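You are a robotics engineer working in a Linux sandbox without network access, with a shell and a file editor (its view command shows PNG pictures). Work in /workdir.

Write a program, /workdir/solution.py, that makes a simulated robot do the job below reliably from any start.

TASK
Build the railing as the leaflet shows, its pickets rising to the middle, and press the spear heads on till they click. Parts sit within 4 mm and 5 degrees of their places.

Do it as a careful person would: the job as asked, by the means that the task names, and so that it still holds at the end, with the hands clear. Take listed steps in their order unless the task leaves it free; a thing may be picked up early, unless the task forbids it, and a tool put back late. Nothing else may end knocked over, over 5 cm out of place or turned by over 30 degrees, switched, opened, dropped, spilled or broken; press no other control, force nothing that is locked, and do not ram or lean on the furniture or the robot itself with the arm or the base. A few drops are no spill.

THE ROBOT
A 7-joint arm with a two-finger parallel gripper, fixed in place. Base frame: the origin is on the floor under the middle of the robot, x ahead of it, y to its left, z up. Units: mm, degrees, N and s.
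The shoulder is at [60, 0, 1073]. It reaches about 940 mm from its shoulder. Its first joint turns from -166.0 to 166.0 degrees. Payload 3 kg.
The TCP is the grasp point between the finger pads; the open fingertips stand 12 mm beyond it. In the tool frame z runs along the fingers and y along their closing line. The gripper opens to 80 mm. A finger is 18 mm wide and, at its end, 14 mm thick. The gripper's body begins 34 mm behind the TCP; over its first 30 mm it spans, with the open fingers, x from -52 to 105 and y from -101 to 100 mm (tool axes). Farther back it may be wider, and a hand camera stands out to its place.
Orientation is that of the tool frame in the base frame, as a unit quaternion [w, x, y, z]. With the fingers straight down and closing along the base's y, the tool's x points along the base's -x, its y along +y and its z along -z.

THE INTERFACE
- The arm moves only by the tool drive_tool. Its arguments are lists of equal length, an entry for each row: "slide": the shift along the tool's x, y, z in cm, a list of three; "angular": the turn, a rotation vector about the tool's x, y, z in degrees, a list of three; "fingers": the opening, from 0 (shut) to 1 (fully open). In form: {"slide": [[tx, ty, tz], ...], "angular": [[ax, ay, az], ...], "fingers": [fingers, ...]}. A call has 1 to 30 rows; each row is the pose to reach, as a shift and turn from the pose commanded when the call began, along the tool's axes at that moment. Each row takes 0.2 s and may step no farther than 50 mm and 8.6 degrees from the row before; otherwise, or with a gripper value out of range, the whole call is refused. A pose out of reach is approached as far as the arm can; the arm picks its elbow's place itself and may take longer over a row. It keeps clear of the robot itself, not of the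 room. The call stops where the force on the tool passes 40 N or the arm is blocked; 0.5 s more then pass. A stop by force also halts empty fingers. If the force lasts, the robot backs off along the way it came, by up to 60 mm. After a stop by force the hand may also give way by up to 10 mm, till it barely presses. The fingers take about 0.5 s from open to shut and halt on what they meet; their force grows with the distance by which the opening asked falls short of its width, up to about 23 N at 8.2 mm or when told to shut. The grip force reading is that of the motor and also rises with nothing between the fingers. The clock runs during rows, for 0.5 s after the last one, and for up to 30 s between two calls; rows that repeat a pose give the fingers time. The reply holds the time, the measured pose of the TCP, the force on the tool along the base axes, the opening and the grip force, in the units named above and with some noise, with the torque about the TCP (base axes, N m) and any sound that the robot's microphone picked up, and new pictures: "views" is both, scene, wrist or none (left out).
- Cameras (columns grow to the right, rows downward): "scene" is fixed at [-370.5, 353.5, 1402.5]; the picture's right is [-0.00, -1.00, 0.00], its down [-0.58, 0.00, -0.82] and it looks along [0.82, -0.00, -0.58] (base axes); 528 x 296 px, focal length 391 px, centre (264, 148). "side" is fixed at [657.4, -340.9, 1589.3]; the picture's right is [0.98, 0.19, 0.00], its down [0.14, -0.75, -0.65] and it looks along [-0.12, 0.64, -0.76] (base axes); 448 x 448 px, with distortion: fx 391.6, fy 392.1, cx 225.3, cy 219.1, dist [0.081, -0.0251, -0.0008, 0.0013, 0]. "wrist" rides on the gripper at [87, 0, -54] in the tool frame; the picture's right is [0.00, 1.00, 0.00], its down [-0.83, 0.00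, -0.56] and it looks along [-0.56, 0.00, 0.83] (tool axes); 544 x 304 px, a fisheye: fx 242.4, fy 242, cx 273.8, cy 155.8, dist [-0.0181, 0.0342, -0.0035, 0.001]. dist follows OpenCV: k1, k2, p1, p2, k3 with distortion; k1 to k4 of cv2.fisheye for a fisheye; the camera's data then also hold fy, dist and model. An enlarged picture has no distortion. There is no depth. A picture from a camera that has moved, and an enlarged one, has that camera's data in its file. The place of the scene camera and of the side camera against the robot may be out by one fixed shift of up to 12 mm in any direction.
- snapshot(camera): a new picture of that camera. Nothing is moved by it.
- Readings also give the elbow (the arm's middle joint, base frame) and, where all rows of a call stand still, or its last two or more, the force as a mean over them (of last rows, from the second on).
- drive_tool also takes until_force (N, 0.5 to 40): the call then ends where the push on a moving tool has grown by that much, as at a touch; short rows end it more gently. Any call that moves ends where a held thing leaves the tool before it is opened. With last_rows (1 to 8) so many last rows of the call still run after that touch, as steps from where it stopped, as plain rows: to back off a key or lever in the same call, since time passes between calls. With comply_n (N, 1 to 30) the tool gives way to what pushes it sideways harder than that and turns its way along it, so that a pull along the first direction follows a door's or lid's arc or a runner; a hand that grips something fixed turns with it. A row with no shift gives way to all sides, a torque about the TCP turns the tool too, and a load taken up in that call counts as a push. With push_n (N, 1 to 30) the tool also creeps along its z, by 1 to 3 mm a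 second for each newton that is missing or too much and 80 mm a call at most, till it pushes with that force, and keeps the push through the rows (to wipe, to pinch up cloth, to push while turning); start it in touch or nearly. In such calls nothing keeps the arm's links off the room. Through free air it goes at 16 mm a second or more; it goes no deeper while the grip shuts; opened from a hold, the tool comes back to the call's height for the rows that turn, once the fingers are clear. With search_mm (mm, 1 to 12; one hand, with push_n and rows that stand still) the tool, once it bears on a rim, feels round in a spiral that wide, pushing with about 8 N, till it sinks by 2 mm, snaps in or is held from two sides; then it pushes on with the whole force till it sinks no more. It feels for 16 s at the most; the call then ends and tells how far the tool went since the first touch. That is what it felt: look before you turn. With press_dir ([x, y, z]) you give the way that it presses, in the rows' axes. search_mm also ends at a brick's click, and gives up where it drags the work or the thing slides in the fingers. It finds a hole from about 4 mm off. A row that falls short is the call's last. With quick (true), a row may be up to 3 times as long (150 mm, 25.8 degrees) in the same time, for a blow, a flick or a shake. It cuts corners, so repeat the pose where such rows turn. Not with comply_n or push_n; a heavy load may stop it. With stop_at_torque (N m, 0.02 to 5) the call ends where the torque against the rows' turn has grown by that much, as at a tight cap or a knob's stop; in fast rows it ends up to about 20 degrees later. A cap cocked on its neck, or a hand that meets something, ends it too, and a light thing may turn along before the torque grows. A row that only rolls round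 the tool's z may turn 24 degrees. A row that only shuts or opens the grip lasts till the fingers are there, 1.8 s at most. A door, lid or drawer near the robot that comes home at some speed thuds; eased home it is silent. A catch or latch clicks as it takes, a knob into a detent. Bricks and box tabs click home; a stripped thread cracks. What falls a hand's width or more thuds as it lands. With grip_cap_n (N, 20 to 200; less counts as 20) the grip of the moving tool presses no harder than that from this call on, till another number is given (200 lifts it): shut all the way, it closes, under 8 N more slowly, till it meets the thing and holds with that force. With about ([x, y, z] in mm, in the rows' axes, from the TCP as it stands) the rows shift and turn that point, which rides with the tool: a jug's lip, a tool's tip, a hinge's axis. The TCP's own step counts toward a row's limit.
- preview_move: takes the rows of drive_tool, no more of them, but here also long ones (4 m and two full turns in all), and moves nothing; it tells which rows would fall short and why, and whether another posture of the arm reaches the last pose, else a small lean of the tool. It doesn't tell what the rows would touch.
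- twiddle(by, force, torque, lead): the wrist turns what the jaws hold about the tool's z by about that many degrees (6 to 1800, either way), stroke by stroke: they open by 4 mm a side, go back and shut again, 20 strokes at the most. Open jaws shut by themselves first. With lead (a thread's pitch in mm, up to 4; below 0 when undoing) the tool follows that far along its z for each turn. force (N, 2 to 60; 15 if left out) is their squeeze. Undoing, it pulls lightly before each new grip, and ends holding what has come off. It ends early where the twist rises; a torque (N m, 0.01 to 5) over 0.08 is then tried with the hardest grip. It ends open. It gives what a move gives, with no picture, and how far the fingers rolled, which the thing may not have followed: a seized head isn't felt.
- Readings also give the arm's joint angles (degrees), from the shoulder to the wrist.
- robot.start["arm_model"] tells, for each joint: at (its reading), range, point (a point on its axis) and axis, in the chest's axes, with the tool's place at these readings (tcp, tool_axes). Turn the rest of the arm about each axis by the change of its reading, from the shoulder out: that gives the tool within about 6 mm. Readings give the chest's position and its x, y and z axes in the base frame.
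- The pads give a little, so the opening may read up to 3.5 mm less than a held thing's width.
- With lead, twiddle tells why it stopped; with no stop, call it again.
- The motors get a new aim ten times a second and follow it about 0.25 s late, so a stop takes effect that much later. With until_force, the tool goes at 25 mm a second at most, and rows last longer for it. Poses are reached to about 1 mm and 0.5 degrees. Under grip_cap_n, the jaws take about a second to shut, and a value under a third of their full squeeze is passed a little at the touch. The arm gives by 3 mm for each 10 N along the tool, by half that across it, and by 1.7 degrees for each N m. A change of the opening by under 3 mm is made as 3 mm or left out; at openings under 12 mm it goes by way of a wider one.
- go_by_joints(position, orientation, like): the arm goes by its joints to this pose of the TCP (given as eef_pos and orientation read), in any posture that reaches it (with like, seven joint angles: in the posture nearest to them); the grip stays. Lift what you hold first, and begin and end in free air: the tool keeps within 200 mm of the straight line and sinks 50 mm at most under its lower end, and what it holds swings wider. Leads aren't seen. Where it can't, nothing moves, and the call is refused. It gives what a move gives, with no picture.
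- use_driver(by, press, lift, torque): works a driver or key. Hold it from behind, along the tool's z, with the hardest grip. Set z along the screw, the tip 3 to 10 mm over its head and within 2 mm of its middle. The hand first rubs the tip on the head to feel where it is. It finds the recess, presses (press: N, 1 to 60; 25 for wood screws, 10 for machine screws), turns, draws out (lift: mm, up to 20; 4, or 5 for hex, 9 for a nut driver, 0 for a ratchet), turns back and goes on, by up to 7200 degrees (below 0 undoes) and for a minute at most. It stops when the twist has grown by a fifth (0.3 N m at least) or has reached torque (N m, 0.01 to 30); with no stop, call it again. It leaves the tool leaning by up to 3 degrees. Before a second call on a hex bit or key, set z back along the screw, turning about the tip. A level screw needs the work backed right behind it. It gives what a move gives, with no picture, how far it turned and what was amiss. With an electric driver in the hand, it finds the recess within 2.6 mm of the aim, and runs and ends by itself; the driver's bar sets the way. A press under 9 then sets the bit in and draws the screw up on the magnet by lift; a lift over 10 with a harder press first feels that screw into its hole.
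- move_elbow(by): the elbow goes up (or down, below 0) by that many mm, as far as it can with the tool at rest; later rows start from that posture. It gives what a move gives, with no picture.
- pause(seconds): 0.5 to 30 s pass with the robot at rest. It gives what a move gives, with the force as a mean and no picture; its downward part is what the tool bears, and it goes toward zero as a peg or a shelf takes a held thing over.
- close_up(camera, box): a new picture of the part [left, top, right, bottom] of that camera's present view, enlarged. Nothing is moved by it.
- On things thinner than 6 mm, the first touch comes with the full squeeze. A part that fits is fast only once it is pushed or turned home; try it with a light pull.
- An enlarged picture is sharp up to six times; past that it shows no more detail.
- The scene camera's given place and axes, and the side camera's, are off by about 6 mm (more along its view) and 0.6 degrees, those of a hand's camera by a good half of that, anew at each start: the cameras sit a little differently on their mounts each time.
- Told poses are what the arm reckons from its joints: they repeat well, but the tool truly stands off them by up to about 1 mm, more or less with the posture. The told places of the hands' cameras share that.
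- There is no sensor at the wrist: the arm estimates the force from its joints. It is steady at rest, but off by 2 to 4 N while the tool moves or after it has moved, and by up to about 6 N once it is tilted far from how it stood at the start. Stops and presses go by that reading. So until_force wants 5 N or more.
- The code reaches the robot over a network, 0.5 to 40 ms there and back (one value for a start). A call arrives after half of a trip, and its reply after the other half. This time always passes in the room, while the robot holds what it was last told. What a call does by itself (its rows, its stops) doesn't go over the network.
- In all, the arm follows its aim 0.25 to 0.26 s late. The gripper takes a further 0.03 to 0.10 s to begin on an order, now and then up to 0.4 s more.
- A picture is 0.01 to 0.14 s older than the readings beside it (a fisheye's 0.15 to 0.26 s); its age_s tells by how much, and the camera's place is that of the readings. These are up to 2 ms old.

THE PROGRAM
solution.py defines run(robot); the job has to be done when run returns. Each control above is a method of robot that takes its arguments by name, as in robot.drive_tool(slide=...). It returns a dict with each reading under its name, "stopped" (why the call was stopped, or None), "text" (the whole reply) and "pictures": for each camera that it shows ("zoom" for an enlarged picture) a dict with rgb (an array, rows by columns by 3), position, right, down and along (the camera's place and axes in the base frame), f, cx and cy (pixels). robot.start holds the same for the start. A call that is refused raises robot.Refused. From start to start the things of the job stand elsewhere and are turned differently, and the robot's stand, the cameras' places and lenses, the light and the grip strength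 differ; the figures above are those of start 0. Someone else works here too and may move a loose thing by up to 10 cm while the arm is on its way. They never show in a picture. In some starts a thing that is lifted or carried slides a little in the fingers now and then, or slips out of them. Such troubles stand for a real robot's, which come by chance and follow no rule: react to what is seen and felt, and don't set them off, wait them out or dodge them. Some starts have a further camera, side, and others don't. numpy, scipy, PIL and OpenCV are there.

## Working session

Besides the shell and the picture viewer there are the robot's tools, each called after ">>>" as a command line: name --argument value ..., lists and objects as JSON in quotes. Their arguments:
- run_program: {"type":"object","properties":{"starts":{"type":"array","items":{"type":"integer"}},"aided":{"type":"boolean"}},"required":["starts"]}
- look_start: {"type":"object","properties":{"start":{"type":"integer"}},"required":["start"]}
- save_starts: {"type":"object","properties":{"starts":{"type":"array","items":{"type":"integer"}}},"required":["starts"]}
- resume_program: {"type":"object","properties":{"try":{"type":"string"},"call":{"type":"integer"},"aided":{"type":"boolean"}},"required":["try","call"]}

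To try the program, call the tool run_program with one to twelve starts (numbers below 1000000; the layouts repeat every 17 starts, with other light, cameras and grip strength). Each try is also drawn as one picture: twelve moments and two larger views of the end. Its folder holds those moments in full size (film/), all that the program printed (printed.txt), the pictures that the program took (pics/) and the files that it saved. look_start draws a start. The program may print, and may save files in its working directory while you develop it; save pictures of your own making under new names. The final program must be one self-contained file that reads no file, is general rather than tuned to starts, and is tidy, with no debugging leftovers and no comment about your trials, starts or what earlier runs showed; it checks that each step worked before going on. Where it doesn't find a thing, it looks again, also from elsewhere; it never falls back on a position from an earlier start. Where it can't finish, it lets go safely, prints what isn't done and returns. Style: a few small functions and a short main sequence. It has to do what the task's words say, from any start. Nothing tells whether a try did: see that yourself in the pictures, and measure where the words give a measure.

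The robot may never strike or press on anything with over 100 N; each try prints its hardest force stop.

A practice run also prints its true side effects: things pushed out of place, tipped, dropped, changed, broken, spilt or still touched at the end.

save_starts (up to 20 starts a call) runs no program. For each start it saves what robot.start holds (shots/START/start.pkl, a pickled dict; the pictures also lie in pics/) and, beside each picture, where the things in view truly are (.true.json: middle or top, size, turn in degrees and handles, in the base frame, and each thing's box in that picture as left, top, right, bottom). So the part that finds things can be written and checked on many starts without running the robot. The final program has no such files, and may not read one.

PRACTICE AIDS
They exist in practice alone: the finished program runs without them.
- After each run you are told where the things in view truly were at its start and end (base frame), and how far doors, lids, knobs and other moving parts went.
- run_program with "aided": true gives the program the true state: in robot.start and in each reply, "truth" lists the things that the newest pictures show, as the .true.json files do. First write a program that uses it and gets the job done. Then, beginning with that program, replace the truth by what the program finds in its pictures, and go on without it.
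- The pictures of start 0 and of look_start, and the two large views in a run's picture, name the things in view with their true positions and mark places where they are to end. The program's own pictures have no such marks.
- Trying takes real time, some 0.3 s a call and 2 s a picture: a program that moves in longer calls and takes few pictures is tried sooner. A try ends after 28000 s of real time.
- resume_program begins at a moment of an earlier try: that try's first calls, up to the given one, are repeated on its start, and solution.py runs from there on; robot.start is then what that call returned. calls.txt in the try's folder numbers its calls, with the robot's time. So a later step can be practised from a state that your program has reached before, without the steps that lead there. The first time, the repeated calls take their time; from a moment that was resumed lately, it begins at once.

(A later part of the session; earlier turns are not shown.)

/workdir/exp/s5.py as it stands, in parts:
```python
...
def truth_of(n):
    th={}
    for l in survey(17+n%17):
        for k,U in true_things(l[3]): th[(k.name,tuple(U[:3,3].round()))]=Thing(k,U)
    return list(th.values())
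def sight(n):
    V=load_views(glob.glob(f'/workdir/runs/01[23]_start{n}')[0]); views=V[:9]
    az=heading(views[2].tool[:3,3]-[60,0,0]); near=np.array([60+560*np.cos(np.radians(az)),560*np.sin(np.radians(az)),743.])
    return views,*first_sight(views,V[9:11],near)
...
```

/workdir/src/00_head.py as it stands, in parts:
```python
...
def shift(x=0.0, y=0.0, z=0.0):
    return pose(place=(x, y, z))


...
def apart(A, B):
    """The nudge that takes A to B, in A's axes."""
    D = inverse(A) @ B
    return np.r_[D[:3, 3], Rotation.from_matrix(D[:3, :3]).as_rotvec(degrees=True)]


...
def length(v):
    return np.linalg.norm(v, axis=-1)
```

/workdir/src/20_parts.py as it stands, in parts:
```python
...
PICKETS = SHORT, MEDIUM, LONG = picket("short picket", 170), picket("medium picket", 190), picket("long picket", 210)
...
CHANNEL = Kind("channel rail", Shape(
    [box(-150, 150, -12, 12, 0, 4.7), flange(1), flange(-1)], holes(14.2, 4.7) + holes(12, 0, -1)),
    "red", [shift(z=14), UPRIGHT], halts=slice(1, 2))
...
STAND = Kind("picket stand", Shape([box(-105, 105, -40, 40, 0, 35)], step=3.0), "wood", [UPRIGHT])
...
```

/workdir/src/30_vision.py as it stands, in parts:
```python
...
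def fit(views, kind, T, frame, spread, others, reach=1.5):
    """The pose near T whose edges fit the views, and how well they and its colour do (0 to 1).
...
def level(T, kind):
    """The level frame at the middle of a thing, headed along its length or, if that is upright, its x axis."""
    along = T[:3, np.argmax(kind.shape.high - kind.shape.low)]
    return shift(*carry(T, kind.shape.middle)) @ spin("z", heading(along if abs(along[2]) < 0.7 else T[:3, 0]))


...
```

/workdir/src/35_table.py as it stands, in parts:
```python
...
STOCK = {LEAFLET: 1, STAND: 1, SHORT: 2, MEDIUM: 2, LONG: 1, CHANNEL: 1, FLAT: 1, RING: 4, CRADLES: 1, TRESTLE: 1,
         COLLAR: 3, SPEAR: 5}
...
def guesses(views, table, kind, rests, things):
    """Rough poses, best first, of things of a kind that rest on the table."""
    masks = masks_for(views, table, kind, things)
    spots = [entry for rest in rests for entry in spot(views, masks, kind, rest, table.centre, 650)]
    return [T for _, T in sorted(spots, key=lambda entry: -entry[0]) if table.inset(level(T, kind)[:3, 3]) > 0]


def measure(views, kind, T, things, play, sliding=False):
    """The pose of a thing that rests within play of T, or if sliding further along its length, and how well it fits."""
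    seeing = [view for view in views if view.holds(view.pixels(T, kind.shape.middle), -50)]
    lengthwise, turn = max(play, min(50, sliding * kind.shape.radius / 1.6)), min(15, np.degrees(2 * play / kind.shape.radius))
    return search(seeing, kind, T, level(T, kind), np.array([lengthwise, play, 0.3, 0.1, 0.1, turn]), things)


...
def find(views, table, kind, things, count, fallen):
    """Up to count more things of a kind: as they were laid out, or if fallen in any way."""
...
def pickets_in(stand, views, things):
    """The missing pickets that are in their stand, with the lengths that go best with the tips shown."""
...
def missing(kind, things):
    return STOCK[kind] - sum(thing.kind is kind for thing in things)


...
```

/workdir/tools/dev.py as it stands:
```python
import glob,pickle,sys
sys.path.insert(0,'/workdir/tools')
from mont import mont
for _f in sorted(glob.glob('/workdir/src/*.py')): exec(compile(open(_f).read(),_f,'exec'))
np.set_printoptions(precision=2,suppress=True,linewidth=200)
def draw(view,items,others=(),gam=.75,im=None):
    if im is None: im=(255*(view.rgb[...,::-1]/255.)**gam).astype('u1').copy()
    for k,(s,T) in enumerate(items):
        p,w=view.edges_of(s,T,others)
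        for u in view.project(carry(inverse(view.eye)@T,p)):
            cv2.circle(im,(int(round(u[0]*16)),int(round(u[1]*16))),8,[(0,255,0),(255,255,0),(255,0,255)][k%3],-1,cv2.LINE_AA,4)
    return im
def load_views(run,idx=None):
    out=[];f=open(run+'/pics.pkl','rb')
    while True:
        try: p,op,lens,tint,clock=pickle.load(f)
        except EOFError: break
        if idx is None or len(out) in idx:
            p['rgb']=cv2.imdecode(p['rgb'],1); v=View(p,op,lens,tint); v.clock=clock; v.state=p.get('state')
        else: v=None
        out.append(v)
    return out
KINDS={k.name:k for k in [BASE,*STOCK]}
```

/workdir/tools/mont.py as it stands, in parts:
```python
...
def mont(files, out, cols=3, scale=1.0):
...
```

```bash
cd /workdir && cat src/40_chain.py src/45_plan.py
```

```text
# ---------------------------------------------------------------- kinematics

class Chain:
    """The arm's kinematics, for many postures at once."""

    def __init__(self, start):
        model = start["arm_model"]
        chest = pose(np.array(start["chest axes"]).T, start["chest position"])
        self.at = np.array(model["at"])
        self.low, self.high = np.array(model["range"]).T
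        self.low[[1, 3]] = -40, 32        # neither leant back nor stretched out
        self.points = carry(chest, model["point"])
        self.axes = np.array(model["axis"]) @ chest[:3, :3].T
        self.axes /= length(self.axes)[:, None]
        self.twists = np.zeros((7, 4, 4))
        self.twists[:, :3, :3] = np.cross(np.eye(3), self.axes[:, None])
        self.twists[:, :3, 3] = np.cross(self.points, self.axes)
        self.tool = chest @ pose(Rotation.from_matrix(np.array(model["tool_axes"]).T).as_matrix(), model["tcp"])
        self.shoulder = self.points[0]
        elbow, wrist, forearm, side = self.points[3], self.points[4], self.axes[4], self.axes[5]
        balls = ([(3, elbow + s * self.axes[3], 62) for s in (-45, 45)]
                 + [(4, wrist - back * forearm + out * side, radius) for back, out, radius in
                    ((300, 0, 62), (220, 0, 62), (175, 45, 52), (120, 80, 38), (65, 90, 42), (0, 65, 65))]
                 + [(5, wrist, 60)] + [(5, carry(self.tool, (0, 0, z)), 58) for z in (-237, -197)]
                 + [(6, carry(self.tool, (0, 0, -140)), 50), (6, carry(self.tool, (0, -60, -125)), 32)])
        self.ball_links, self.ball_centres, self.ball_radii = map(np.array, zip(*balls))

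    def links(self, q):
        """How each link has moved from the model's posture."""
        angles = np.radians(q - self.at)[..., None, None]
        turns = np.eye(4) + np.sin(angles) * self.twists + (1 - np.cos(angles)) * (self.twists @ self.twists)
        return np.stack(list(itertools.accumulate(turns.swapaxes(0, 1), np.matmul)), 1)

    def tools(self, q):
        return self.links(q)[:, -1] @ self.tool

    def balls(self, q):
        """The centres of balls that fill the arm from its elbow to its hand."""
        links = self.links(q)[:, self.ball_links]
        return np.einsum("njab,jb->nja", links[..., :3, :3], self.ball_centres) + links[..., :3, 3]

    def strain(self, q):
        """The awkwardness of postures (joints near their ends, elbow aside), and its gradient."""
        low, high = np.exp((self.low - q) / 12), np.exp((q - self.high) / 12)
        aside = q * np.array([0, 0, 1, 0, 0.1, 0, 0]) / 90 ** 2 * 0.3
        return (low + high + aside * q).sum(-1), (high - low) / 12 + 2 * aside

    def solve(self, goals, q, rounds=45, ease=1500.0):
        """Postures that reach the goal poses, found from the postures q, and which of them do."""
        q = np.array(q, float)
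        for k in range(rounds):
            links = self.links(q)
            tool = links[:, -1] @ self.tool
            axes = np.einsum("njab,jb->nja", links[..., :3, :3], self.axes)
            points = np.einsum("njab,jb->nja", links[..., :3, :3], self.points) + links[..., :3, 3]
            J = np.radians(np.concatenate([np.cross(axes, tool[:, None, :3, 3] - points), 200 * axes], 2))
            turn = Rotation.from_matrix(goals[:, :3, :3] @ tool[:, :3, :3].transpose(0, 2, 1)).as_rotvec()
            miss = np.c_[goals[:, :3, 3] - tool[:, :3, 3], 200 * turn]
            drift = -self.strain(q)[1] * ease * (k < rounds - 8)
            drift /= np.maximum(1, abs(drift).max(1, keepdims=True) / 4)
            damping = (0.002 + 0.003 * length(miss))[:, None, None] * np.eye(6)
            wanted = miss - np.einsum("nja,nj->na", J, drift)
            step = drift + (J @ np.linalg.solve(J.transpose(0, 2, 1) @ J + damping, wanted[..., None]))[..., 0]
            q = np.clip(q + step / np.maximum(1, abs(step).max(1, keepdims=True) / 20), self.low + 1, self.high - 1)
        return q, length(miss) < 0.5

    def seeds(self, goals):
        """For each goal, postures to search from: the wrist straight, or turned to either side."""
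        bearing = heading((goals[:, :3, 3] - self.shoulder).T)
        found = []
        for swing, elbow, twist in ((0, 0, 0), (-20, 25, 100), (20, -25, -100)):
            q = np.tile([0.0, 20, elbow, 110, twist, 50, 0], (len(goals), 1))
            q[:, 0] = bearing + swing
            off = self.tools(q)[:, :3, :3].transpose(0, 2, 1) @ goals[:, :3, :3]
            roll = np.degrees(np.arctan2(off[:, 1, 0] - off[:, 0, 1], off[:, 0, 0] + off[:, 1, 1]))
            middle = (self.low[6] + self.high[6]) / 2
            q[:, 6] = np.clip(middle + wrap(roll - middle), self.low[6] + 10, self.high[6] - 10)
            found.append(q)
        return np.stack(found, 1)


# ---------------------------------------------------------------- planning

class Room:
    """The space that the table, some things on it, the wall behind it and the cameras' poles leave to the arm."""

    def __init__(self, chain, table, things, poles):
        self.chain, self.table, self.top = chain, table, table.centre[2]
        clouds = [(carry(T, shape.skin), 10 * (shape is LEAFLET.shape)) for shape, T in things]
        clouds += [(np.linspace((*pole[:2], self.top), pole, 40), 70) for pole in poles]
        sides = [table.T @ turn @ shift(table.half[k % 2] + 50) for k, turn in enumerate(QUARTERS)]
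        back = max(sides, key=lambda side: side[:3, 0] @ (table.centre - chain.shoulder))
        clouds += [(carry(back, np.mgrid[:1, -700:700:30, :700:30].reshape(3, -1).T), 15)]
        self.points = np.vstack([points for points, _ in clouds])
        self.berths = np.concatenate([np.full(len(points), berth) for points, berth in clouds])
        self.tree, self.cells = KDTree(self.points), {}

    def lift(self, tool, opening, margin=0.0, held=None):
        """How far the hand, and what it holds (shape, pose in the tool), must be raised to be free from there up."""
        bodies = [(fingers(opening), tool, 1.3), (PALM, tool, 3.0), (FITTINGS, tool, 3.0)]
        cell = tuple(np.round(tool[:2, 3] / 50) * 50)
        if cell not in self.cells:
            around = length(self.points[:, :2] - cell) < 270
            self.cells[cell] = np.float32([*self.points[around].T, self.berths[around]])
        lift = 0.0
        for shape, T, least in bodies + ([(held[0], tool @ held[1], 0.0)] if held else []):
            corners, keep = carry(T, shape.corners), least + margin
            (x0, y0, z0), (x1, y1, _) = (corners.min(0) - keep).tolist(), (corners.max(0) + keep).tolist()
            x, y, z, berth = self.cells[cell]
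            near = self.cells[cell][:, (z + berth > z0) & (x + berth > x0) & (x - berth < x1) & (y + berth > y0) & (y - berth < y1)]
            lift = max(lift, self.top - z0)
            if near.size:
                lift = max(lift, shape.lift_over(carry(inverse(T), near[:3].T), T[2, :3], near[3] + keep))
        return lift

    def arm_gap(self, q):
        """How far the arm keeps off everything, its own stand included, in each posture."""
        centres = self.chain.balls(q)
        distance, nearest = self.tree.query(centres, distance_upper_bound=200)
        distance = np.minimum(distance - np.r_[self.berths, 0][nearest], centres[..., 2] - self.top)
        stand = length(centres[:, -5:, :2] - self.chain.shoulder[:2]).min(1) - 230
        return np.minimum((distance - self.chain.ball_radii).min(1), stand)

    def passable(self, a, b, opening, held):
        q = np.linspace(a, b, 2 + int(abs(b - a) @ (1, 1, 0.7, 0.7, 0.3, 0.4, 0.15) / 1.5))
        return self.arm_gap(q).min() > 2 and all(self.lift(tool, opening, 12, held) == 0 for tool in self.chain.tools(q))

    def raised(self, q):
        """Postures that hold the tool higher and higher, drawn in where it would be out of reach."""
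        tool = self.chain.tools(q[None])[0]
        inward = (self.chain.shoulder - tool[:3, 3])[:2]
        goals = np.array([shift(*inward / length(inward) * pull * up, up) @ tool
                          for up in (60, 130, 210, 300, 400) for pull in (0, 0.2, 0.4, 0.7)])
        postures, reached = self.chain.solve(goals, [q] * 20, rounds=20, ease=0)
        return [q] + [row[works.argmax()] for row, works in zip(postures.reshape(5, 4, 7), reached.reshape(5, 4)) if works.any()]

    def route(self, start, end, opening, held):
        """The postures of the lowest free way from start to end, or None."""
        columns = self.raised(start), self.raised(end)

        @cache
        def free(side, i):
            foot, q = columns[side][0], columns[side][i]
            return i == 0 or self.passable(foot + (q - foot) / 4, q, opening, held)

        for i, j in sorted(np.ndindex(*map(len, columns)), key=sum):
            if free(0, i) and free(1, j) and self.passable(columns[0][i], columns[1][j], opening, held):
                return [columns[0][i]] * (i > 0) + [columns[1][j]] * (j > 0) + [end]
        return None


class Place:
    """Where a thing is taken or left: on the table, or on the bottom rail and then in its axes.

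    The thing comes down to it from rise above, and may be let go slack above it.
    """

    def __init__(self, kind, T, rise=0.0, slack=2.0, base=None):
        self.kind, self.own, self.rise, self.slack, self.base = kind, T, rise, slack, base

    @property
    def T(self):
        return self.base.T @ self.own if self.base else self.own


Lane = namedtuple("Lane", "cost place grip hold top q")     # the hand comes down from top above place.T @ hold, in posture q


def lanes(room, place, grips):
    """For each of the grips that can be used at a place, the best way to come down there."""
    chain, kind, drafts = room.chain, place.kind, []
    for grip in grips:
        for hold in kind.turns @ grip.hold:
            tool = place.T @ hold
            low = room.lift(tool, grip.opening) if tool[2, 2] < 0.2 else np.inf
            if low <= place.slack:
                tight = sum(room.lift(shift(z=low) @ tool, grip.opening, margin) > 2 * margin for margin in (3, 8))
                top = max(place.rise + 45, 65, room.lift(tool, 80, 16, (kind.shape, inverse(hold))))
                drafts.append(Lane(grip.cost + low / 60 + tight / 3 + 3 * abs(tool[2, 1]), place, grip, hold, top, np.linspace(low, top, 3)))
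    if not drafts:
        return {}
    goals = np.array([[shift(z=up) @ place.T @ lane.hold for up in lane.q] for lane in drafts]).repeat(3, 0)
    q, works = chain.solve(goals[:, 0], chain.seeds(goals[::3, 0]).reshape(-1, 7))
    costs = np.where(works, 0.0, np.inf)
    for stop in range(3):
        live = np.isfinite(costs)
        if live.any():
            q[live], works = chain.solve(goals[live, stop], q[live], rounds=12, ease=0)
            gap = room.arm_gap(q[live])
            costs[live] += np.where(works & (gap > 8), chain.strain(q[live])[0] / 3 + 3 / np.maximum(gap, 8), np.inf)
    found = [lane._replace(cost=lane.cost + costs[3 * i + k], q=q[3 * i + k]) for i, lane in enumerate(drafts) for k in range(3)]
    return {lane.grip: lane for lane in sorted(found, key=lambda lane: -lane.cost) if np.isfinite(lane.cost)}


def halts(room, kind):
    """Places on the table, in easy reach and far from everything, where a thing can be left to be gripped anew."""
    grid = carry(room.table.T, np.mgrid[-800:800:25, -800:800:25, :1].reshape(3, -1).T)
    grid = grid[room.table.inset(grid) > 50] * (1, 1, 0) + (0, 0, room.top)
    effort = abs(length((grid - room.chain.shoulder)[:, :2]) - 560) / 3
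    clutter, places = KDTree(thinned(room.points[:, :2], 8)), []
    for rest, turn in itertools.product(kind.halts, QUARTERS):
        T = pose(room.table.T[:3, :3]) @ turn @ shift(*-carry(rest, kind.shape.middle)[:2]) @ rest
        covered = grid[:, None] + thinned(carry(T, kind.shape.skin) * (1, 1, 0), 25)
        space = np.minimum(clutter.query(covered[..., :2])[0], room.table.inset(covered)).min(1)
        merit = np.where(space > 25, np.minimum(space, 110) - effort, -np.inf)
        for _ in range(2):
            if merit.max() > -np.inf:
                places.append(Place(kind, shift(*grid[merit.argmax()]) @ T))
                merit[length(grid - grid[merit.argmax()]) < 200] = -np.inf
    return places


def by_way_of_halts(room, kind, grips, onward):
    """Adds to the lanes onward (one for each grip) those to halts from which they can be reached."""
    stops = [lanes(room, place, grips) for place in halts(room, kind)]
    onward = dict(onward)
    for stop in stops + stops:
        rest = min((lane.cost + onward[grip].cost for grip, lane in stop.items() if grip in onward), default=np.inf)
        for grip, lane in stop.items():
            if lane.cost + rest + 2 < (onward[grip].cost if grip in onward else np.inf):
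                onward[grip] = lane._replace(cost=lane.cost + rest + 2)
    return onward


def viewpoints(room, points, things):
    """Up to three postures, the best first, from which the camera shows most of the points, each from another side."""
    chain, middle = room.chain, (points.min(0) + points.max(0)) / 2
    focus = carry(LENS @ spin("x", 8), (0, 0, 190 + 0.7 * length(np.ptp(points, axis=0))))
    tools = [hand_pose(middle, bearing, tilt) @ shift(*-focus) for bearing in range(0, 360, 20) for tilt in (-15, 10, 25)]
    tools = np.array([tool for tool in tools if room.lift(tool, 80, 20) == 0]).reshape(-1, 4, 4)
    q, works = chain.solve(tools, chain.seeds(tools)[:, 0])
    eyes = (tools @ LENS)[:, :3, 3]
    sides = (eyes - middle) / length(eyes - middle)[:, None]
    shown = np.array([unhidden(eye, points, things).sum() for eye in eyes])
    shown = shown / shown.max(initial=1)
    merit = np.where(works & (room.arm_gap(q) > 20), shown - abs(sides[:, 2] - 0.65) - chain.strain(q)[0] / 3, -np.inf)
    found = []
    while len(found) < 3 and merit.max(initial=-np.inf) > -np.inf:
        found.append(q[merit.argmax()])
        merit[sides @ sides[merit.argmax()] > 0.8] = -np.inf
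    return found


def design(base):
    """The leaflet's steps after the bottom rail, each as the places of its parts."""
    row = [(kind, x, SEAT + kind.shape.high[2]) for kind, x in zip((SHORT, MEDIUM, LONG, MEDIUM, SHORT), HOLES)]
    highest = SEAT + LONG.shape.high[2]
    channel = BEAM + 50        # its underside, on the collars
    ring = channel + 4.7 + 25.5
    flat = ring + 25.5 + 2.5
    return [[Place(kind, shift(x, 0, SEAT), BEAM - SEAT, 12, base) for kind, x, _ in row],
            [Place(COLLAR, shift(x, 0, BEAM + 25), top - BEAM, top - BEAM - 18, base) for _, x, top in row[::2]],
            [Place(CHANNEL, shift(z=channel), highest - channel, 100, base)],
            [Place(RING, shift(x + PITCH / 2, 0, ring) @ spin("x", 90), max(top, next_top) - ring + 12, 45, base)
             for (_, x, top), (_, _, next_top) in zip(row, row[1:])],
            [Place(FLAT, shift(z=flat), highest - flat + 2.5, 45, base)],
            [Place(SPEAR, shift(x, 0, top - 19), 19, 0, base) for _, x, top in row]]
```

```bash
cd /workdir && cat src/50_arm.py src/55_survey.py src/70_dev.py; cat tools/digest.py tools/show.py tools/build.sh
```

```text
# ---------------------------------------------------------------- moving and looking

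class Arm:
    """The robot, driven by tool poses. T is the pose commanded; the wrist camera's place corrects the readings."""

    def __init__(self, robot):
        self.robot, self.reply, self.chain = robot, robot.start, Chain(robot.start)
        self.lens, self.table_tint, self.bias, self.sounds = LENS, None, np.zeros(3), ""
        self.T, self.opening = self.measured, self.gap

    @property
    def measured(self):
        w, x, y, z = self.reply["orientation"]
        return pose(Rotation.from_quat([x, y, z, w]).as_matrix(), self.reply["eef_pos"] + self.bias)

    @property
    def q(self):
        return np.array(self.reply["joint angles"])

    @property
    def gap(self):
        return self.reply["finger_gap"]

    def ended(self, reply, T):
        """Takes in the reply to a move towards T, and tells whether the tool got there."""
        self.reply, self.sounds = reply, self.sounds + str(reply.get("heard", ""))
        arrived = not reply["stopped"] and "out of reach" not in reply["text"]
        self.T = T if arrived else self.measured
        note_move(self, T)  #DEV
        return arrived

    def move(self, *poses, opening=None, step=30.0, rests=0, **options):
        """Drives the tool straight through the poses, step mm a row; tells whether it got there."""
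        self.opening, path = self.opening if opening is None else opening, []
        for A, B in zip((self.T, *poses), poses):
            way = apart(A, B)
            count = int(max(length(way[:3]) / step, length(way[3:]) / 7)) + 1
            path += [A @ nudge(way * (k + 1) / count) for k in range(count)]
        path += [(self.T, *poses)[-1]] * rests
        for first in range(0, len(path), 30):
            part = path[first:first + 30]
            rows = np.array([apart(self.T, T) for T in part])
            reply = self.robot.drive_tool(slide=(rows[:, :3] / 10).tolist(), angular=rows[:, 3:].tolist(),
                                          fingers=[min(1.0, self.opening / 80)] * len(rows), views="none", **options)
            if not self.ended(reply, part[-1]):
                return False
        return True

    def fingers(self, opening):
        if opening != self.opening:
            self.move(opening=opening, rests=3)

    def swing(self, q, tries=2):
        """Goes to the posture q by the joints, in hops that bow little, or else in rows; tells whether it got there."""
        way = np.linspace(self.q, q, 9)
        tools = self.chain.tools(way)
        bow = tools[:, :3, 3] - np.linspace(*tools[[0, -1], :3, 3], 9)
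        if length(bow).max() > 90 or bow[:, 2].min() < -25:
            return self.swing(way[4]) and self.swing(q)
        x, y, z, w = Rotation.from_matrix(tools[-1, :3, :3]).as_quat()
        try:
            return self.ended(self.robot.go_by_joints(position=(tools[-1, :3, 3] - self.bias).tolist(),
                                                      orientation=[w, x, y, z], like=q.tolist()), tools[-1])
        except self.robot.Refused:
            log('REFUSED', self.q, q)  #DEV
            return self.move(*tools[1:5], step=15) and (self.swing(q, tries - 1) if tries else self.move(*tools[5:], step=15))

    def look(self, points=None):
        """A view at rest, enlarged so far as still shows the points."""
        self.reply, camera = self.robot.pause(seconds=0.5), self.robot.start["pictures"]["wrist"]
        centre, height = np.array([camera["cx"], camera["cy"]]), camera["rgb"].shape[0]
        low, side = np.array([centre[0] - 0.41 * height, 0]), 0.82 * height
        if points is not None:
            rays = carry(inverse(self.T @ self.lens), points)
            aside = length(rays[:, :2])[:, None] + 1e-6
            pixels = rays[:, :2] / aside * np.arctan2(aside, rays[:, 2:]) * camera["f"]
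            pixels = np.clip(pixels, -height / 2, height / 2) + centre
            side = np.clip(np.ptp(pixels, axis=0).max() + 10, 0.35 * height, height)
            low = (pixels.min(0) + pixels.max(0) - side) / 2
            low[1] = np.clip(low[1], 0, height - side)
        picture = self.robot.close_up(camera="wrist", box=[int(v) for v in (*low, *(low + side))])["pictures"]["zoom"]
        view = View(picture, self.gap, self.lens, self.table_tint)
        self.T, self.bias = view.tool, view.tool[:3, 3] - self.reply["eef_pos"]
        note_view(self, view, picture)  #DEV
        return view


def work_point(arm):
    """A point near the middle of the work: where the scene camera looks, at about a table's height."""
    camera = arm.robot.start["pictures"]["scene"]
    eye, along = np.array(camera["position"]), np.array(camera["along"])
    return eye + along * (arm.chain.shoulder[2] - 330 - eye[2]) / along[2]


def lookouts(arm, turn=0.0):
    """Postures high over the table from which the camera covers it: a near row and a far row."""
    shoulder = arm.chain.shoulder
    ahead = heading(work_point(arm) - shoulder) + turn
    rows = [(420, a, 0, 0) for a in (-36, -18, 0, 18, 36)] + [(640, a, 38, 180) for a in (28, 9, -9, -28)]
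    goals = np.array([hand_pose(carry(shift(*shoulder) @ spin("z", ahead + a), (r, 0, 150)), ahead + a, tilt, roll)
                      for r, a, tilt, roll in rows])
    return arm.chain.solve(goals, arm.chain.seeds(goals)[:, 0])[0]


DROPS, STREAK = {}, [0, 0]  #DEV
def too_many(work, trouble):  #DEV
    n = len(work.built()); STREAK[:] = n, (STREAK[1] + 1 if n == STREAK[0] else 1)  #DEV
    return STREAK[1] > 3  #DEV
def plan_drops(work):  #DEV
    rng = DROPS['rng'] = np.random.default_rng(int(work.base.T[:2, 3] @ (1000, 10)) % 100000)  #DEV
    for name, (chance, count) in MODE.items():  #DEV
        DROPS[name] = [0] * rng.integers(count) + [1] if rng.random() < chance else []  #DEV
def inject(work, tool=None, q=None):  #DEV
    if not work.held: return  #DEV
    arm, rng, todo = work.arm, DROPS['rng'], DROPS.get(work.held.kind.name.split()[-1], [])  #DEV
    if q is None: DROPS['now'] = todo.pop(0) if todo else 0  #DEV
    if not DROPS.get('now') or (q is None and rng.random() < (0.8 if work.held.kind in PICKETS else 0.6)): return  #DEV
    DROPS['now'] = 0  #DEV
    if q is None: arm.move(shift(z=rng.uniform(40, max(45, min(100, tool[2, 3] - arm.T[2, 3])))) @ arm.T, step=8)  #DEV
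    else: arm.swing(arm.q + (q - arm.q) * rng.uniform(0.05, 0.5))  #DEV
    T = arm.T @ inverse(work.hold); log('INJECT', work.held.kind.name, 'lift' if q is None else 'carry', carry(T, work.held.kind.shape.middle), 'from', work.origin.place.T[:3, 3])  #DEV
    arm.fingers(round(work.width) + 6); arm.robot.pause(seconds=0.5); work.lose(work.held, 'was dropped for a test')  #DEV
import sys,re
import numpy as np
def nums(s): return np.array([float(x) for x in re.findall(r'-?\d+\.?\d*(?:e-?\d+)?',s)])
for d in sys.argv[1:]:
    print('==',d); pic=0; lowers=0; fmax=0; cur=''
    for l in open(d+'/log.txt'):
        l=l.rstrip()
        if l.startswith('   pic'): pic=int(l.split()[1]); continue
        if l.startswith('transfer'): lowers=0; cur=l
        if l.startswith('   mv'):
            F=nums(l.split(' F ')[1].split(']')[0]); call=l.split()[1]
            if 'snap' not in l and np.linalg.norm(F)>9: print(pic,'call',call,'force',F,cur[9:30])
            if 'heard' in l and 'snap' not in l: print(pic,'call',call,l[l.index('heard'):][:70],cur[9:30])
            if 'out of reach' in l: print(pic,'call',call,'out of reach',cur[9:30])
        elif l.startswith('  held'):
            v=nums(l.split('TRUE')[0])
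            if v[0]<0.55 or np.linalg.norm(v[1:4])>2.5 or np.linalg.norm(v[4:])>2: print(pic,l[:120])
        elif l.startswith('  lower'):
            lowers+=1
            if lowers>1: print(pic,'call',call,'again',l)
        elif l.startswith('  sits'):
            v=nums(l.split('TRUE')[0])
            if v[0]<0.45 or np.linalg.norm(v[1:4])>3: print(pic,l[:120])
        elif l.startswith('  locate'):
            v=nums(l.split('TRUE')[0])
            if v[0]<0.55 or np.linalg.norm(v[1:4])>4: print(pic,l[:120])
        elif l.startswith('  base'):
            v=nums(l)
            if v[0]>0.4 and (np.linalg.norm(v[1:4])>1.5 or abs(v[6])>0.3): print(pic,l[:120])
        elif l.startswith('transfer'):
            if 'halt' in l: print(pic,l[:100])
        elif l.startswith(("TROUBLE","REFUSED","end","things","PUT","INJ","  found","  tips","  groove")) and not (l.startswith("  found") and pic<11): print(pic,'call',call,l[:140])
exec(open('/workdir/tools/dev.py').read())
run=sys.argv[1]; idx=[int(a) for a in sys.argv[2].split(',')]; size=int(sys.argv[3]) if len(sys.argv)>3 else 500
vs=load_views(run,idx); ims=[]
for i in idx:
    v=vs[i]; th=[(KINDS[n].shape,(v.tool@inverse(v.state['hold']) if h else T)) for n,T,h,p in v.state['things']]
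    im=draw(v,th if len(sys.argv)<5 else [],th,gam=.8); im=cv2.resize(im,(size,size),interpolation=cv2.INTER_AREA); cv2.putText(im,str(i),(5,20),0,.7,(0,255,255),2); ims.append(im)
mont(ims,'/workdir/tmp/a.png',min(len(ims),1500//size))
# build.sh [final]
cd /workdir
if [ "$1" = final ]; then cat src/*.py | grep -v '#DEV$' > solution.py; else cat src/*.py > solution.py; fi
python -c "import ast;ast.parse(open('/workdir/solution.py').read())"; python -m pyflakes solution.py 2>/dev/null; wc -l solution.py
```

```bash
cd /workdir && cat src/60_work.py
```

```text
# ---------------------------------------------------------------- the arm among the things

class Trouble(Exception):
    """A step did not work out."""


class Work:
    """The arm at its table, what is known of the things there, and the one that it holds."""

    def __init__(self, robot):
        self.arm, self.table, self.base, self.things = Arm(robot), None, None, []
        self.held, self.hold, self.width = None, None, 0.0        # hold is the tool's pose in the held thing's axes
        self.origin = None        # the lane by which it was taken
        self.poles = [picture["position"] for name, picture in robot.start["pictures"].items() if name != "wrist"]
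        ARMS.append(self)  #DEV

    def others(self, thing=None):
        return [other for other in self.things if other not in (thing, self.held)]

    def loose(self, kind):
        return [thing for thing in self.things if thing.kind is kind and not thing.place]

    def built(self):
        return [thing for thing in self.things if thing.place]

    def room(self, things=None):
        return Room(self.arm.chain, self.table, self.others() if things is None else things, self.poles)

    def lose(self, thing, how):
        self.things.remove(thing)
        self.held = None if thing is self.held else self.held
        raise Trouble(f"a {thing.kind.name} {how}")

    def check_grip(self):
        if self.held and self.arm.gap < self.width / 2:
            self.lose(self.held, "slipped out of the fingers")

    def go(self, q):
        """Takes the arm to a posture: straight up till it is clear, then by a free way."""
        arm, room, opening = self.arm, self.room(), round(self.arm.gap)
        held = (self.held.kind.shape, inverse(self.hold)) if self.held else None
        up = room.lift(arm.T, opening, 13, held)
        if up > 0:
            arm.move(shift(z=up + 1) @ arm.T, step=12, until_force=15)
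        way = room.route(arm.q, q, opening, held)
        if way is None:
            raise Trouble("there is no free way for the arm")
        for posture in way:
            if posture is way[-1]: inject(self, q=posture)  #DEV
            arrived = arm.swing(posture)
            self.check_grip()
            if not arrived:
                raise Trouble("the arm was stopped on its way")

    def views_of(self, things, from_here=True):
        """Yields views of some things: from where the arm stands, then from other sides."""
        corners = np.vstack([thing.corners for thing in things])
        if from_here:
            yield self.arm.look(surround(corners, 14))
        points = np.vstack([carry(T, shape.points[::1 + len(shape.points) // 60]) for shape, T in things])
        for q in viewpoints(self.room(), points, self.others()):
            self.go(q)
            yield self.arm.look(surround(corners, 25))

    def base_in(self, views):
        """The pose of the bottom rail as the views show it, or None."""
        base = self.base
        T, support = fit(views, BASE, base.T, base.T, (1.5, 1.5, 0.5, 0.03, 0.03, 0.4), [thing for thing in self.things if thing is not base])
        log('  base', support, apart(base.T, T))  #DEV
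        return T if support > SEEN else None

    def move_base(self, T):
        """Notes a new pose of the bottom rail, and so of all that is built on it."""
        self.base.T, self.table.centre[2] = T, T[2, 3]
        for thing in self.built():
            thing.T = thing.place.T


def surround(points, margin):
    """The points, and more that lie so far from them."""
    return np.vstack([points + margin * way for way in (*np.eye(3), *-np.eye(3))])


# ---------------------------------------------------------------- looking over the table

def get_bearings(work):
    """Looks the table over from above, sets the camera right by the finger pads and the bottom rail, and takes stock."""
    arm = work.arm
    arm.move(shift(z=arm.chain.shoulder[2] + 150 - arm.T[2, 3]) @ arm.T, opening=80)
    for turn in (0, 9, -9):
        views, pad_views = [arm.look() for q in lookouts(arm, turn) if arm.swing(q)], []
        for opening in (30, 80):
            arm.fingers(opening)
            pad_views.append(arm.look(carry(arm.T, box(-25, 25, -opening / 2 - 25, opening / 2 + 25, -15, 20))))
        found = first_sight(views, pad_views, work_point(arm))
        if found:
            arm.lens, work.table, work.base = found
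            arm.table_tint, work.things = work.table.tint, [work.base]
            take_stock(views, work.table, work.things, fallen=False)
            note_things(work)  #DEV
            return
    raise Trouble("the bottom rail was not found")


def survey(work, turn, places):
    """Looks the table over again: forgets what is no longer where it was, and finds what is missing, also in the places."""
    views, base = [], work.base
    work.go(work.arm.q)
    work.arm.fingers(80)
    for q in lookouts(work.arm, turn):
        work.go(q)
        views.append(work.arm.look())
    for thing in work.others(base):
        if not thing.place and measure(views, thing.kind, thing.T, work.others(thing), 2)[1] < least_support(thing.kind):
            work.things.remove(thing)
    if work.base_in(views) is None:
        for found in find(views, work.table, BASE, [thing for thing in work.others(base) if not thing.place], 1, fallen=False):
            work.move_base(min(found.T @ BASE.turns, key=lambda T: length(apart(base.T, T)[3:])))
    for thing in [Thing(place.kind, place.T, place) for place in places]:
        if missing(thing.kind, work.things) and sits(work, thing, views, base.T):
            work.things.append(thing)
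    take_stock(views, work.table, work.things, fallen=True)
    note_things(work)  #DEV


def examine(work, thing):
    """Finds a fallen thing anew in close views from several sides; for a picket, also which end is its tip."""
    kind, views = thing.kind, list(work.views_of([thing], from_here=False))
    work.things.remove(thing)
    for found in find(views, work.table, kind, work.things, 1, fallen=True) if views else [thing]:
        if kind in PICKETS:
            log('  tips', [tip_shown(views, kind, T, work.things) for T in (found.T, found.T @ shift(z=kind.shape.high[2]) @ FLIPPED)])  #DEV
            found.T = max(found.T, found.T @ shift(z=kind.shape.high[2]) @ FLIPPED,
                          key=lambda T: tip_shown(views, kind, T, work.things))
        work.things.append(Thing(kind, found.T))


def locate(work, thing):
    """Measures a resting thing closely; tells whether it lay as it was thought to."""
    kind, was = thing.kind, thing.T
    either_way = kind is SPEAR and was[2, 2] < 0.5
    for count, view in enumerate(work.views_of([thing])):
        fits = [measure([view], kind, T, work.others(thing), 8, either_way) for T in both_ways(kind, was)[:1 + either_way]]
        T, support = max(fits, key=lambda entry: entry[1])
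        log('  locate', kind.name, support, apart(was, T), truly(kind, T))  #DEV
        if support > SEEN:
            thing.T = min(T @ kind.turns, key=lambda T: length(apart(was, T)[3:]))
            return count == 0 and alike(was, thing.T)
    work.lose(thing, "is not where it was")


def alike(A, B):
    off = apart(A, B)
    return length(off[:3]) < 4 and length(off[3:]) < 4


def sits(work, thing, views, base):
    """Whether the views show a part in its place on the bottom rail, which they show at base."""
    goal, middle = base @ thing.place.own, thing.kind.shape.middle
    T, support = fit(views, thing.kind, goal, level(goal, thing.kind), (2, 2, 2, 2, 2, 2), work.others(thing), 2.5)
    log('  sits', thing.kind.name, support, apart(goal, T), truly(thing.kind, T))  #DEV
    return support > (0.25 if thing.kind is RING else SEEN) and length(carry(T, middle) - carry(goal, middle)) < 3.5


def amiss(work, things, from_here):
    """Those of some parts of the railing that no view shows in their places."""
    for view in work.views_of(things, from_here):
        base = work.base_in([view])
        things = [thing for thing in things if not sits(work, thing, [view], work.base.T if base is None else base)]
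        if not things:
            break
    return things


# ---------------------------------------------------------------- taking and leaving things

def take(work, thing, lane):
    """Comes down the lane on a thing, grips it and lifts it."""
    arm, grip = work.arm, lane.grip
    tool = thing.T @ lane.hold
    tool = shift(z=work.room(work.others(thing)).lift(tool, grip.opening)) @ tool
    above = shift(z=arm.T[2, 3] - tool[2, 3]) @ tool
    arm.move(above, opening=grip.opening, rests=2)
    if not arm.move(tool, until_force=8, step=10) and length(apart(arm.T, tool)[:3]) > 2.5:
        arm.move(above, step=15)
        grip.cost += 0.5
        work.lose(thing, "could not be reached by the fingers")
    arm.fingers(0)
    if not max(grip.width - 4.5, grip.width / 2) < arm.gap < grip.width + 2.5:
        arm.fingers(grip.opening)
        arm.move(above, step=15)
        grip.cost += 0.5
        work.lose(thing, "was missed by the fingers")
    work.held, work.hold, work.width = thing, inverse(thing.T) @ arm.T, grip.width
    work.origin = lane._replace(place=Place(thing.kind, thing.T), hold=work.hold)
    inject(work, tool=above)  #DEV
    arm.move(shift(z=lane.place.rise + 10) @ arm.T, step=8)
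    arm.move(above, step=15)
    work.check_grip()


def aim(work, place):
    """Looks at the held thing over its place: measures how it is held, and where the bottom rail is."""
    arm, thing = work.arm, work.held
    thing.T = arm.T @ inverse(work.hold)
    mouth = carry(place.T, thing.kind.shape.corners) + (0, 0, place.rise)
    view = arm.look(surround(np.vstack([thing.corners, mouth, mouth - (0, 0, 30)]), 25))
    work.check_grip()
    span = np.array([8, 0.3, 8, 0.2, 0.1 if thing.kind is RING else 6, 0.2])
    T, support = search([view], thing.kind, arm.T @ inverse(work.hold), arm.T, span, work.others())
    log('  held', thing.kind.name, support, apart(work.hold, inverse(T) @ arm.T), truly(thing.kind, T))  #DEV
    if support < SEEN:
        raise Trouble(f"a {thing.kind.name} has shifted in the fingers")
    thing.T, work.hold = T, inverse(T) @ arm.T
    base = work.base_in([view]) if place.base else None
    if base is not None:
        work.move_base(work.base.T @ nudge(apart(work.base.T, base) / 2))
    elif place.base and place.kind in PICKETS and view.holds(view.pixels(place.T, (0, 0, place.rise)), 60):
        raise Trouble("the bottom rail is not where it was")


def centre_on_groove(work, place):
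    """Moves a ring that hangs just over the channel rail to the middle of its groove."""
    arm, channel = work.arm, next(thing for thing in work.built() if thing.kind is CHANNEL)
    view = arm.look(surround(carry(place.T, RING.shape.corners), 12))
    work.held.T = arm.T @ inverse(work.hold)
    groove = shifted_by_rims(view, channel.T, [thing for thing in work.things if thing is not channel])
    log('  groove', apart(channel.T, groove)[1], 'ring', apart(groove, work.held.T)[1], 'tilt', work.held.T[2, 2], truly(RING, work.held.T))  #DEV
    arm.move(shift(*-apart(groove, work.held.T)[1] * groove[:3, 1]) @ arm.T, rests=1)


def lower(work, place, aside):
    """Lowers the held thing into its place as far as there is room for the hand; tells whether it went."""
    arm, tool = work.arm, place.T @ work.hold
    low = work.room().lift(tool, round(work.width) + 11)
    log('  lower', place.kind.name, 'low', low, 'rise', place.rise)  #DEV
    entered = max(low, place.rise - 8)
    arm.move(shift(*aside, place.rise + 6) @ tool, rests=1)
    free = arm.move(shift(*aside, entered) @ tool, step=2, until_force=8)
    if place.kind is SPEAR and place.base:
        arm.sounds = ""
        if free:
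            arm.move(shift(z=-8) @ tool, step=2, until_force=22)
        return "snap" in arm.sounds
    if free and entered > low:
        arm.move(shift(z=low) @ tool, step=10, until_force=8)
    if place.kind is RING and place.base:
        centre_on_groove(work, place)
    return not place.base or arm.T[2, 3] - tool[2, 3] < max(low + 3, place.slack)


def let_go(work, lane):
    """Opens the fingers and draws the hand up the lane."""
    arm, thing = work.arm, work.held
    arm.fingers(round(work.width) + 11)
    work.held, thing.T, thing.place = None, lane.place.T, lane.place if lane.place.base else None
    arm.move(shift(z=max(lane.top, arm.T[2, 3] - (thing.T @ work.hold)[2, 3])) @ thing.T @ work.hold, step=20)
    arm.fingers(80)


def leave(work, lane):
    """Brings the held thing by the lane to its place, and lets go of it there."""
    arm, place = work.arm, lane.place
    for _ in range(3):
        work.go(lane.q)
        aim(work, place)
        if alike(work.hold, lane.hold):
            break
        lane = next(iter(lanes(work.room(), place, [Grip(work.hold, work.width)]).values()), None)
        if lane is None:
            raise Trouble(f"a {place.kind.name} is held so that it cannot be put in its place")
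        work.hold = lane.hold
    for aside in [(0, 0)] * 2 + [carry(spin("z", 60 * k), (2.5, 0, 0))[:2] for k in (0, 3, 1, 4, 2, 5)]:
        arm.move(shift(z=place.rise + 12) @ place.T @ work.hold, step=15)
        aim(work, place)
        went = lower(work, place, aside)
        work.check_grip()
        if went:
            return let_go(work, lane)
    raise Trouble(f"a {place.kind.name} does not go into its place")


def put_back(work):
    """Lays the held thing down where it was taken from, however it now sits in the fingers."""
    arm, lane = work.arm, work.origin
    log('PUT BACK')  #DEV
    work.go(lane.q)
    work.hold, tool = lane.hold, lane.place.T @ lane.hold
    arm.move(shift(z=lane.top) @ tool)
    arm.move(tool, step=6, until_force=8)
    let_go(work, lane)
    lane.grip.cost += 0.3


def transfer(work, thing, onward):
    """Takes a thing with one of the grips that have a lane onward, and leaves it where that lane ends."""
    for _ in range(3):
        picks = ways_to(work, thing, onward)
        if not picks:
            raise Trouble(f"a {thing.kind.name} cannot be gripped where it is")
        lane = min(picks.values(), key=lambda lane: lane.cost + onward[lane.grip].cost)
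        log('transfer', thing.kind.name, 'grip', GRIPS[thing.kind].index(lane.grip), lane.cost, onward[lane.grip].cost, 'tops', lane.top, onward[lane.grip].top, 'goal' if onward[lane.grip].place.base else 'halt', onward[lane.grip].place.own[:3, 3])  #DEV
        work.go(lane.q)
        if locate(work, thing):
            break
    take(work, thing, lane)
    work.hold = onward[lane.grip].hold @ inverse(lane.hold) @ work.hold
    leave(work, onward[lane.grip])


def ways_to(work, thing, grips, others=None):
    """The lanes by which a resting thing can be taken with these grips."""
    place = Place(thing.kind, thing.T, 30 if thing.kind in PICKETS else 10)
    return lanes(work.room(work.others(thing) if others is None else others), place, grips)


# ---------------------------------------------------------------- building

def choose(work, places):
    """A loose part and the lanes that lead it to one of the places, the far ones first, if need be by way of the table."""
    for place in sorted(places, key=lambda place: -length((place.T[:3, 3] - work.arm.chain.shoulder)[:2])):
        grips, parts = GRIPS[place.kind], work.loose(place.kind)
        onward = lanes(work.room(), place, grips[:1] if place.kind is RING else grips) if parts else {}
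        for detour in (False, True) if onward else ():
            onward = by_way_of_halts(work.room(), place.kind, grips, onward) if detour else onward
            costs = {thing: lane.cost + onward[grip].cost for thing in parts for grip, lane in
                     sorted(ways_to(work, thing, onward).items(), key=lambda entry: -entry[1].cost - onward[entry[0]].cost)}
            if costs:
                return min(costs, key=costs.get), onward
    raise Trouble(f"no {places[0].kind.name} is in sight and within reach")


def shut_in(work, steps):
    """The loose parts that are in the railing's way, or could not be gripped once it has grown as far as their step."""
    found, built = [], []
    railing = [Thing(place.kind, place.T) for places in steps for place in open_places(work, places)]
    for places in steps:
        built += [Thing(place.kind, place.T) for place in open_places(work, places)]
        for thing in [thing for kind in dict.fromkeys(place.kind for place in places) for thing in work.loose(kind)]:
            skin = carry(thing.T, thing.kind.shape.skin)
            others = [other for other in work.others(thing) if other.place or other.kind not in PICKETS]
            if (any(shape.gap(carry(inverse(T), skin)).min() < 8 for shape, T in railing)
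                    or thing.kind not in PICKETS and not ways_to(work, thing, GRIPS[thing.kind], others + built)):
                found.append(thing)
    return found


def bring_forward(work, thing, steps):
    """Moves a part, if it can be gripped now, to where the finished railing leaves it in reach; tells whether it did."""
    grips = list(ways_to(work, thing, GRIPS[thing.kind]))
    room = work.room(work.others(thing) + [Thing(place.kind, place.T) for places in steps for place in places])
    found = [lane for halt in (halts(room, thing.kind) if grips else ()) for lane in lanes(room, halt, grips).values()]
    if found:
        transfer(work, thing, {lane.grip: lane for lane in sorted(found, key=lambda lane: -lane.cost)})
    return bool(found)


def open_places(work, places):
    return [place for place in places if not any(thing.place is place for thing in work.things)]


def advance(work, places):
    """Brings one more part towards its place, and checks it there; after the last of a step, checks them all."""
    thing, onward = choose(work, open_places(work, places))
    transfer(work, thing, onward)
    wrong = amiss(work, [thing], True) if thing.place else []
    if not wrong and not open_places(work, places):
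        wrong = amiss(work, [thing for thing in work.things if thing.place in places], False)
    if wrong:
        work.lose(wrong[0], "does not sit in its place")


def recover(work, turn, places):
    """Frees the hand, and finds out how everything lies."""
    if work.held:
        put_back(work)
    survey(work, turn, places)
    for thing in [thing for thing in work.things if thing.doubtful]:
        examine(work, thing)


def build(work, steps):
    """Carries out the steps in their order, and goes on after a trouble as long as there are not too many."""
    early, troubles, unsure = shut_in(work, steps), 0, False
    for _ in range(90):
        places = next((places for places in steps if open_places(work, places)), None)
        if places is None:
            return
        try:
            if unsure:
                recover(work, 9 * (troubles % 3 - 1), open_places(work, places))
                early, unsure = shut_in(work, steps), False
            else:
                early = [thing for thing in early if thing in work.loose(thing.kind) and not bring_forward(work, thing, steps)]
                advance(work, places)
        except Trouble as trouble:
            troubles, unsure = troubles + 1, True
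            log('TROUBLE', trouble)  #DEV
            if too_many(work, trouble): raise  #DEV
            if troubles > 15:
                raise
    raise Trouble("the work is not getting on")


def stand_clear(work):
    """Puts back what is still held, and takes the hand well away."""
    try:
        if work.held:
            put_back(work)
        work.go(lookouts(work.arm)[2])
    except (Trouble, work.arm.robot.Refused) as trouble:
        print(f"The hand could not be taken away: {trouble}.")


def run(robot):
    robot = Spy(robot)  #DEV
    work, steps = Work(robot), []
    try:
        get_bearings(work)
        plan_drops(work)  #DEV
        steps = design(work.base)
        build(work, steps)
        for thing in amiss(work, work.built(), False):
            print(f"Not confirmed: a {thing.kind.name} was not seen in its place at the end.")
    except (Trouble, robot.Refused) as trouble:
        left = [place.kind.name for places in steps for place in open_places(work, places)]
        print(f"Stopped because {trouble}. Not done: {', '.join(left) or 'the railing'}.")
    if work.table:
        stand_clear(work)
    log('end', work.arm.reply['clock'], time.process_time())  #DEV
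```

```bash
cd /workdir && rm -rf tmp_bak_inv && export OMP_NUM_THREADS=1 OPENBLAS_NUM_THREADS=1 && cat exp/data.py | head -40 && cat > exp/s6.py <<'E'
exec(open('/workdir/exp/s5.py').read().split("if __name__")[0])
n=int(sys.argv[1])
views,lens,tb,base=sight(n); truth=truth_of(n); things=[base]
for kind in STOCK:
    if kind is CHANNEL: break
    if kind is PICKETS[0]:
        things += [found for stand in things if stand.kind is STAND for found in pickets_in(stand, views, things)]
    if missing(kind, things): things += find(views, tb, kind, things, missing(kind, things), False)
U=[u for u in truth if u.kind is CHANNEL][0].T
print('truth fit',measure(views,CHANNEL,U,things,2)[1])
def rel(T): return min((apart(U,T@S) for S in CHANNEL.turns),key=lambda d:length(d[3:])).round(1)
for T in guesses(views,tb,CHANNEL,CHANNEL.rests[:1],things)[:4]:
    V,s=measure(views,CHANNEL,T,things,8,sliding=True)
    print(rel(T),rel(V),s)
for x in range(-30,31,6):
    T,s=fit(views,CHANNEL,U@shift(x),level(U,CHANNEL),(1,3,.3,.1,.1,3),things); print(x,rel(T),round(s,2))
ims=[draw(v,[tuple(t) for t in things]+[(CHANNEL.shape,U)],things) for v in views]; mont(ims,f'/workdir/tmp/a.png',3,.8)
E
(python exp/s6.py 43 > tmp/o43.txt &  python exp/s6.py 42; wait; cat tmp/o43.txt)
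```

```text
exec(open('/workdir/tools/dev.py').read())
import time
def rundir(n): return f'/workdir/runs/{"009" if n<29 else "010"}_start{n}'
def survey(n):
    L=pickle.load(open(rundir(n)+'/log.pkl','rb')); return L
NAMES={'bottom rail':BASE,'short picket':SHORT,'medium picket':MEDIUM,'long picket':LONG,'cast collar':COLLAR,'channel rail':CHANNEL,'flat rail':FLAT,'iron ring':RING,'spear head':SPEAR}
def true_things(tr):
    out=[]
    for t in tr:
        k=NAMES[t['name']]; R=spin('z',t['yaw']+(180 if k is SPEAR else 0))@k.rests[0]; R[:3,3]=0
        T=shift(*t['centre'])@R@shift(*-k.shape.middle); out.append((k,T))
    return out
truth fit 0.6656412
[-3.4  1.7 -0.5  0.   0.  -0.1] [-6.2  0.1 -0.5  0.  -0.   0.2] 0.5922859
[22.1 -0.7 -0.5  0.   0.  -0.1] [21.4  0.1 -0.3  0.   0.   0.3] 0.6035659
[-82.6   0.3  -0.5   0.    0.   -0.1] [-82.8  -0.2  -0.5   0.   -0.    0.2] 0.54561317
[140.9   1.4  -0.5   0.    0.   -0.1] [141.9   0.7  -0.4   0.    0.    0.3] 0.48075557
-30 [-28.6  -0.2   0.1   0.   -0.    0.2] 0.6
-24 [-23.6  -0.1   0.1   0.   -0.    0.2] 0.6
-18 [-18.3  -0.1   0.2   0.    0.    0.3] 0.59
-12 [-12.3  -0.1   0.    0.   -0.    0.2] 0.63
-6 [-6.4 -0.1  0.2  0.  -0.   0.2] 0.59
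0 [ 0.1 -0.2  0.2  0.  -0.   0.3] 0.65
6 [ 6.4 -0.1  0.2  0.   0.   0.3] 0.59
12 [13.9  0.   0.1  0.   0.   0.3] 0.63
18 [17.  -0.1  0.3  0.  -0.   0.3] 0.6
24 [23.7 -0.1  0.3  0.   0.   0.3] 0.58
30 [29.3  0.   0.2  0.   0.   0.3] 0.58
truth fit 0.5949918
[25.8  0.6 -0.7  0.   0.  -1.1] [25.3 -0.5 -0.7  0.   0.  -0.5] 0.54898673
[-86.5   2.7  -0.7   0.    0.   -1.1] [-87.    0.5  -0.7   0.   -0.   -0.6] 0.46188617
[77.9 -0.7 -0.7  0.   0.  -1.1] [78.6 -1.1 -0.6  0.   0.  -0.6] 0.51744074
[138.1  -1.6  -0.7   0.    0.   -1.1] [137.   -1.6  -0.6   0.    0.   -0.6] 0.44430086
-30 [-30.7  -0.1   0.    0.    0.   -0.5] 0.54
-24 [-24.5  -0.2   0.    0.   -0.   -0.5] 0.55
-18 [-18.1  -0.2  -0.    0.   -0.   -0.5] 0.54
-12 [-10.8  -0.3  -0.1   0.   -0.   -0.6] 0.59
-6 [-5.8 -0.3 -0.   0.   0.  -0.5] 0.55
0 [ 0.8 -0.4  0.1  0.   0.  -0.5] 0.59
6 [ 6.9 -0.5  0.   0.  -0.  -0.5] 0.53
12 [14.5 -0.5 -0.   0.  -0.  -0.5] 0.61
18 [18.1 -0.5  0.   0.  -0.  -0.5] 0.59
24 [24.  -0.6  0.   0.  -0.  -0.5] 0.57
30 [30.2 -0.7  0.   0.  -0.  -0.5] 0.57
```

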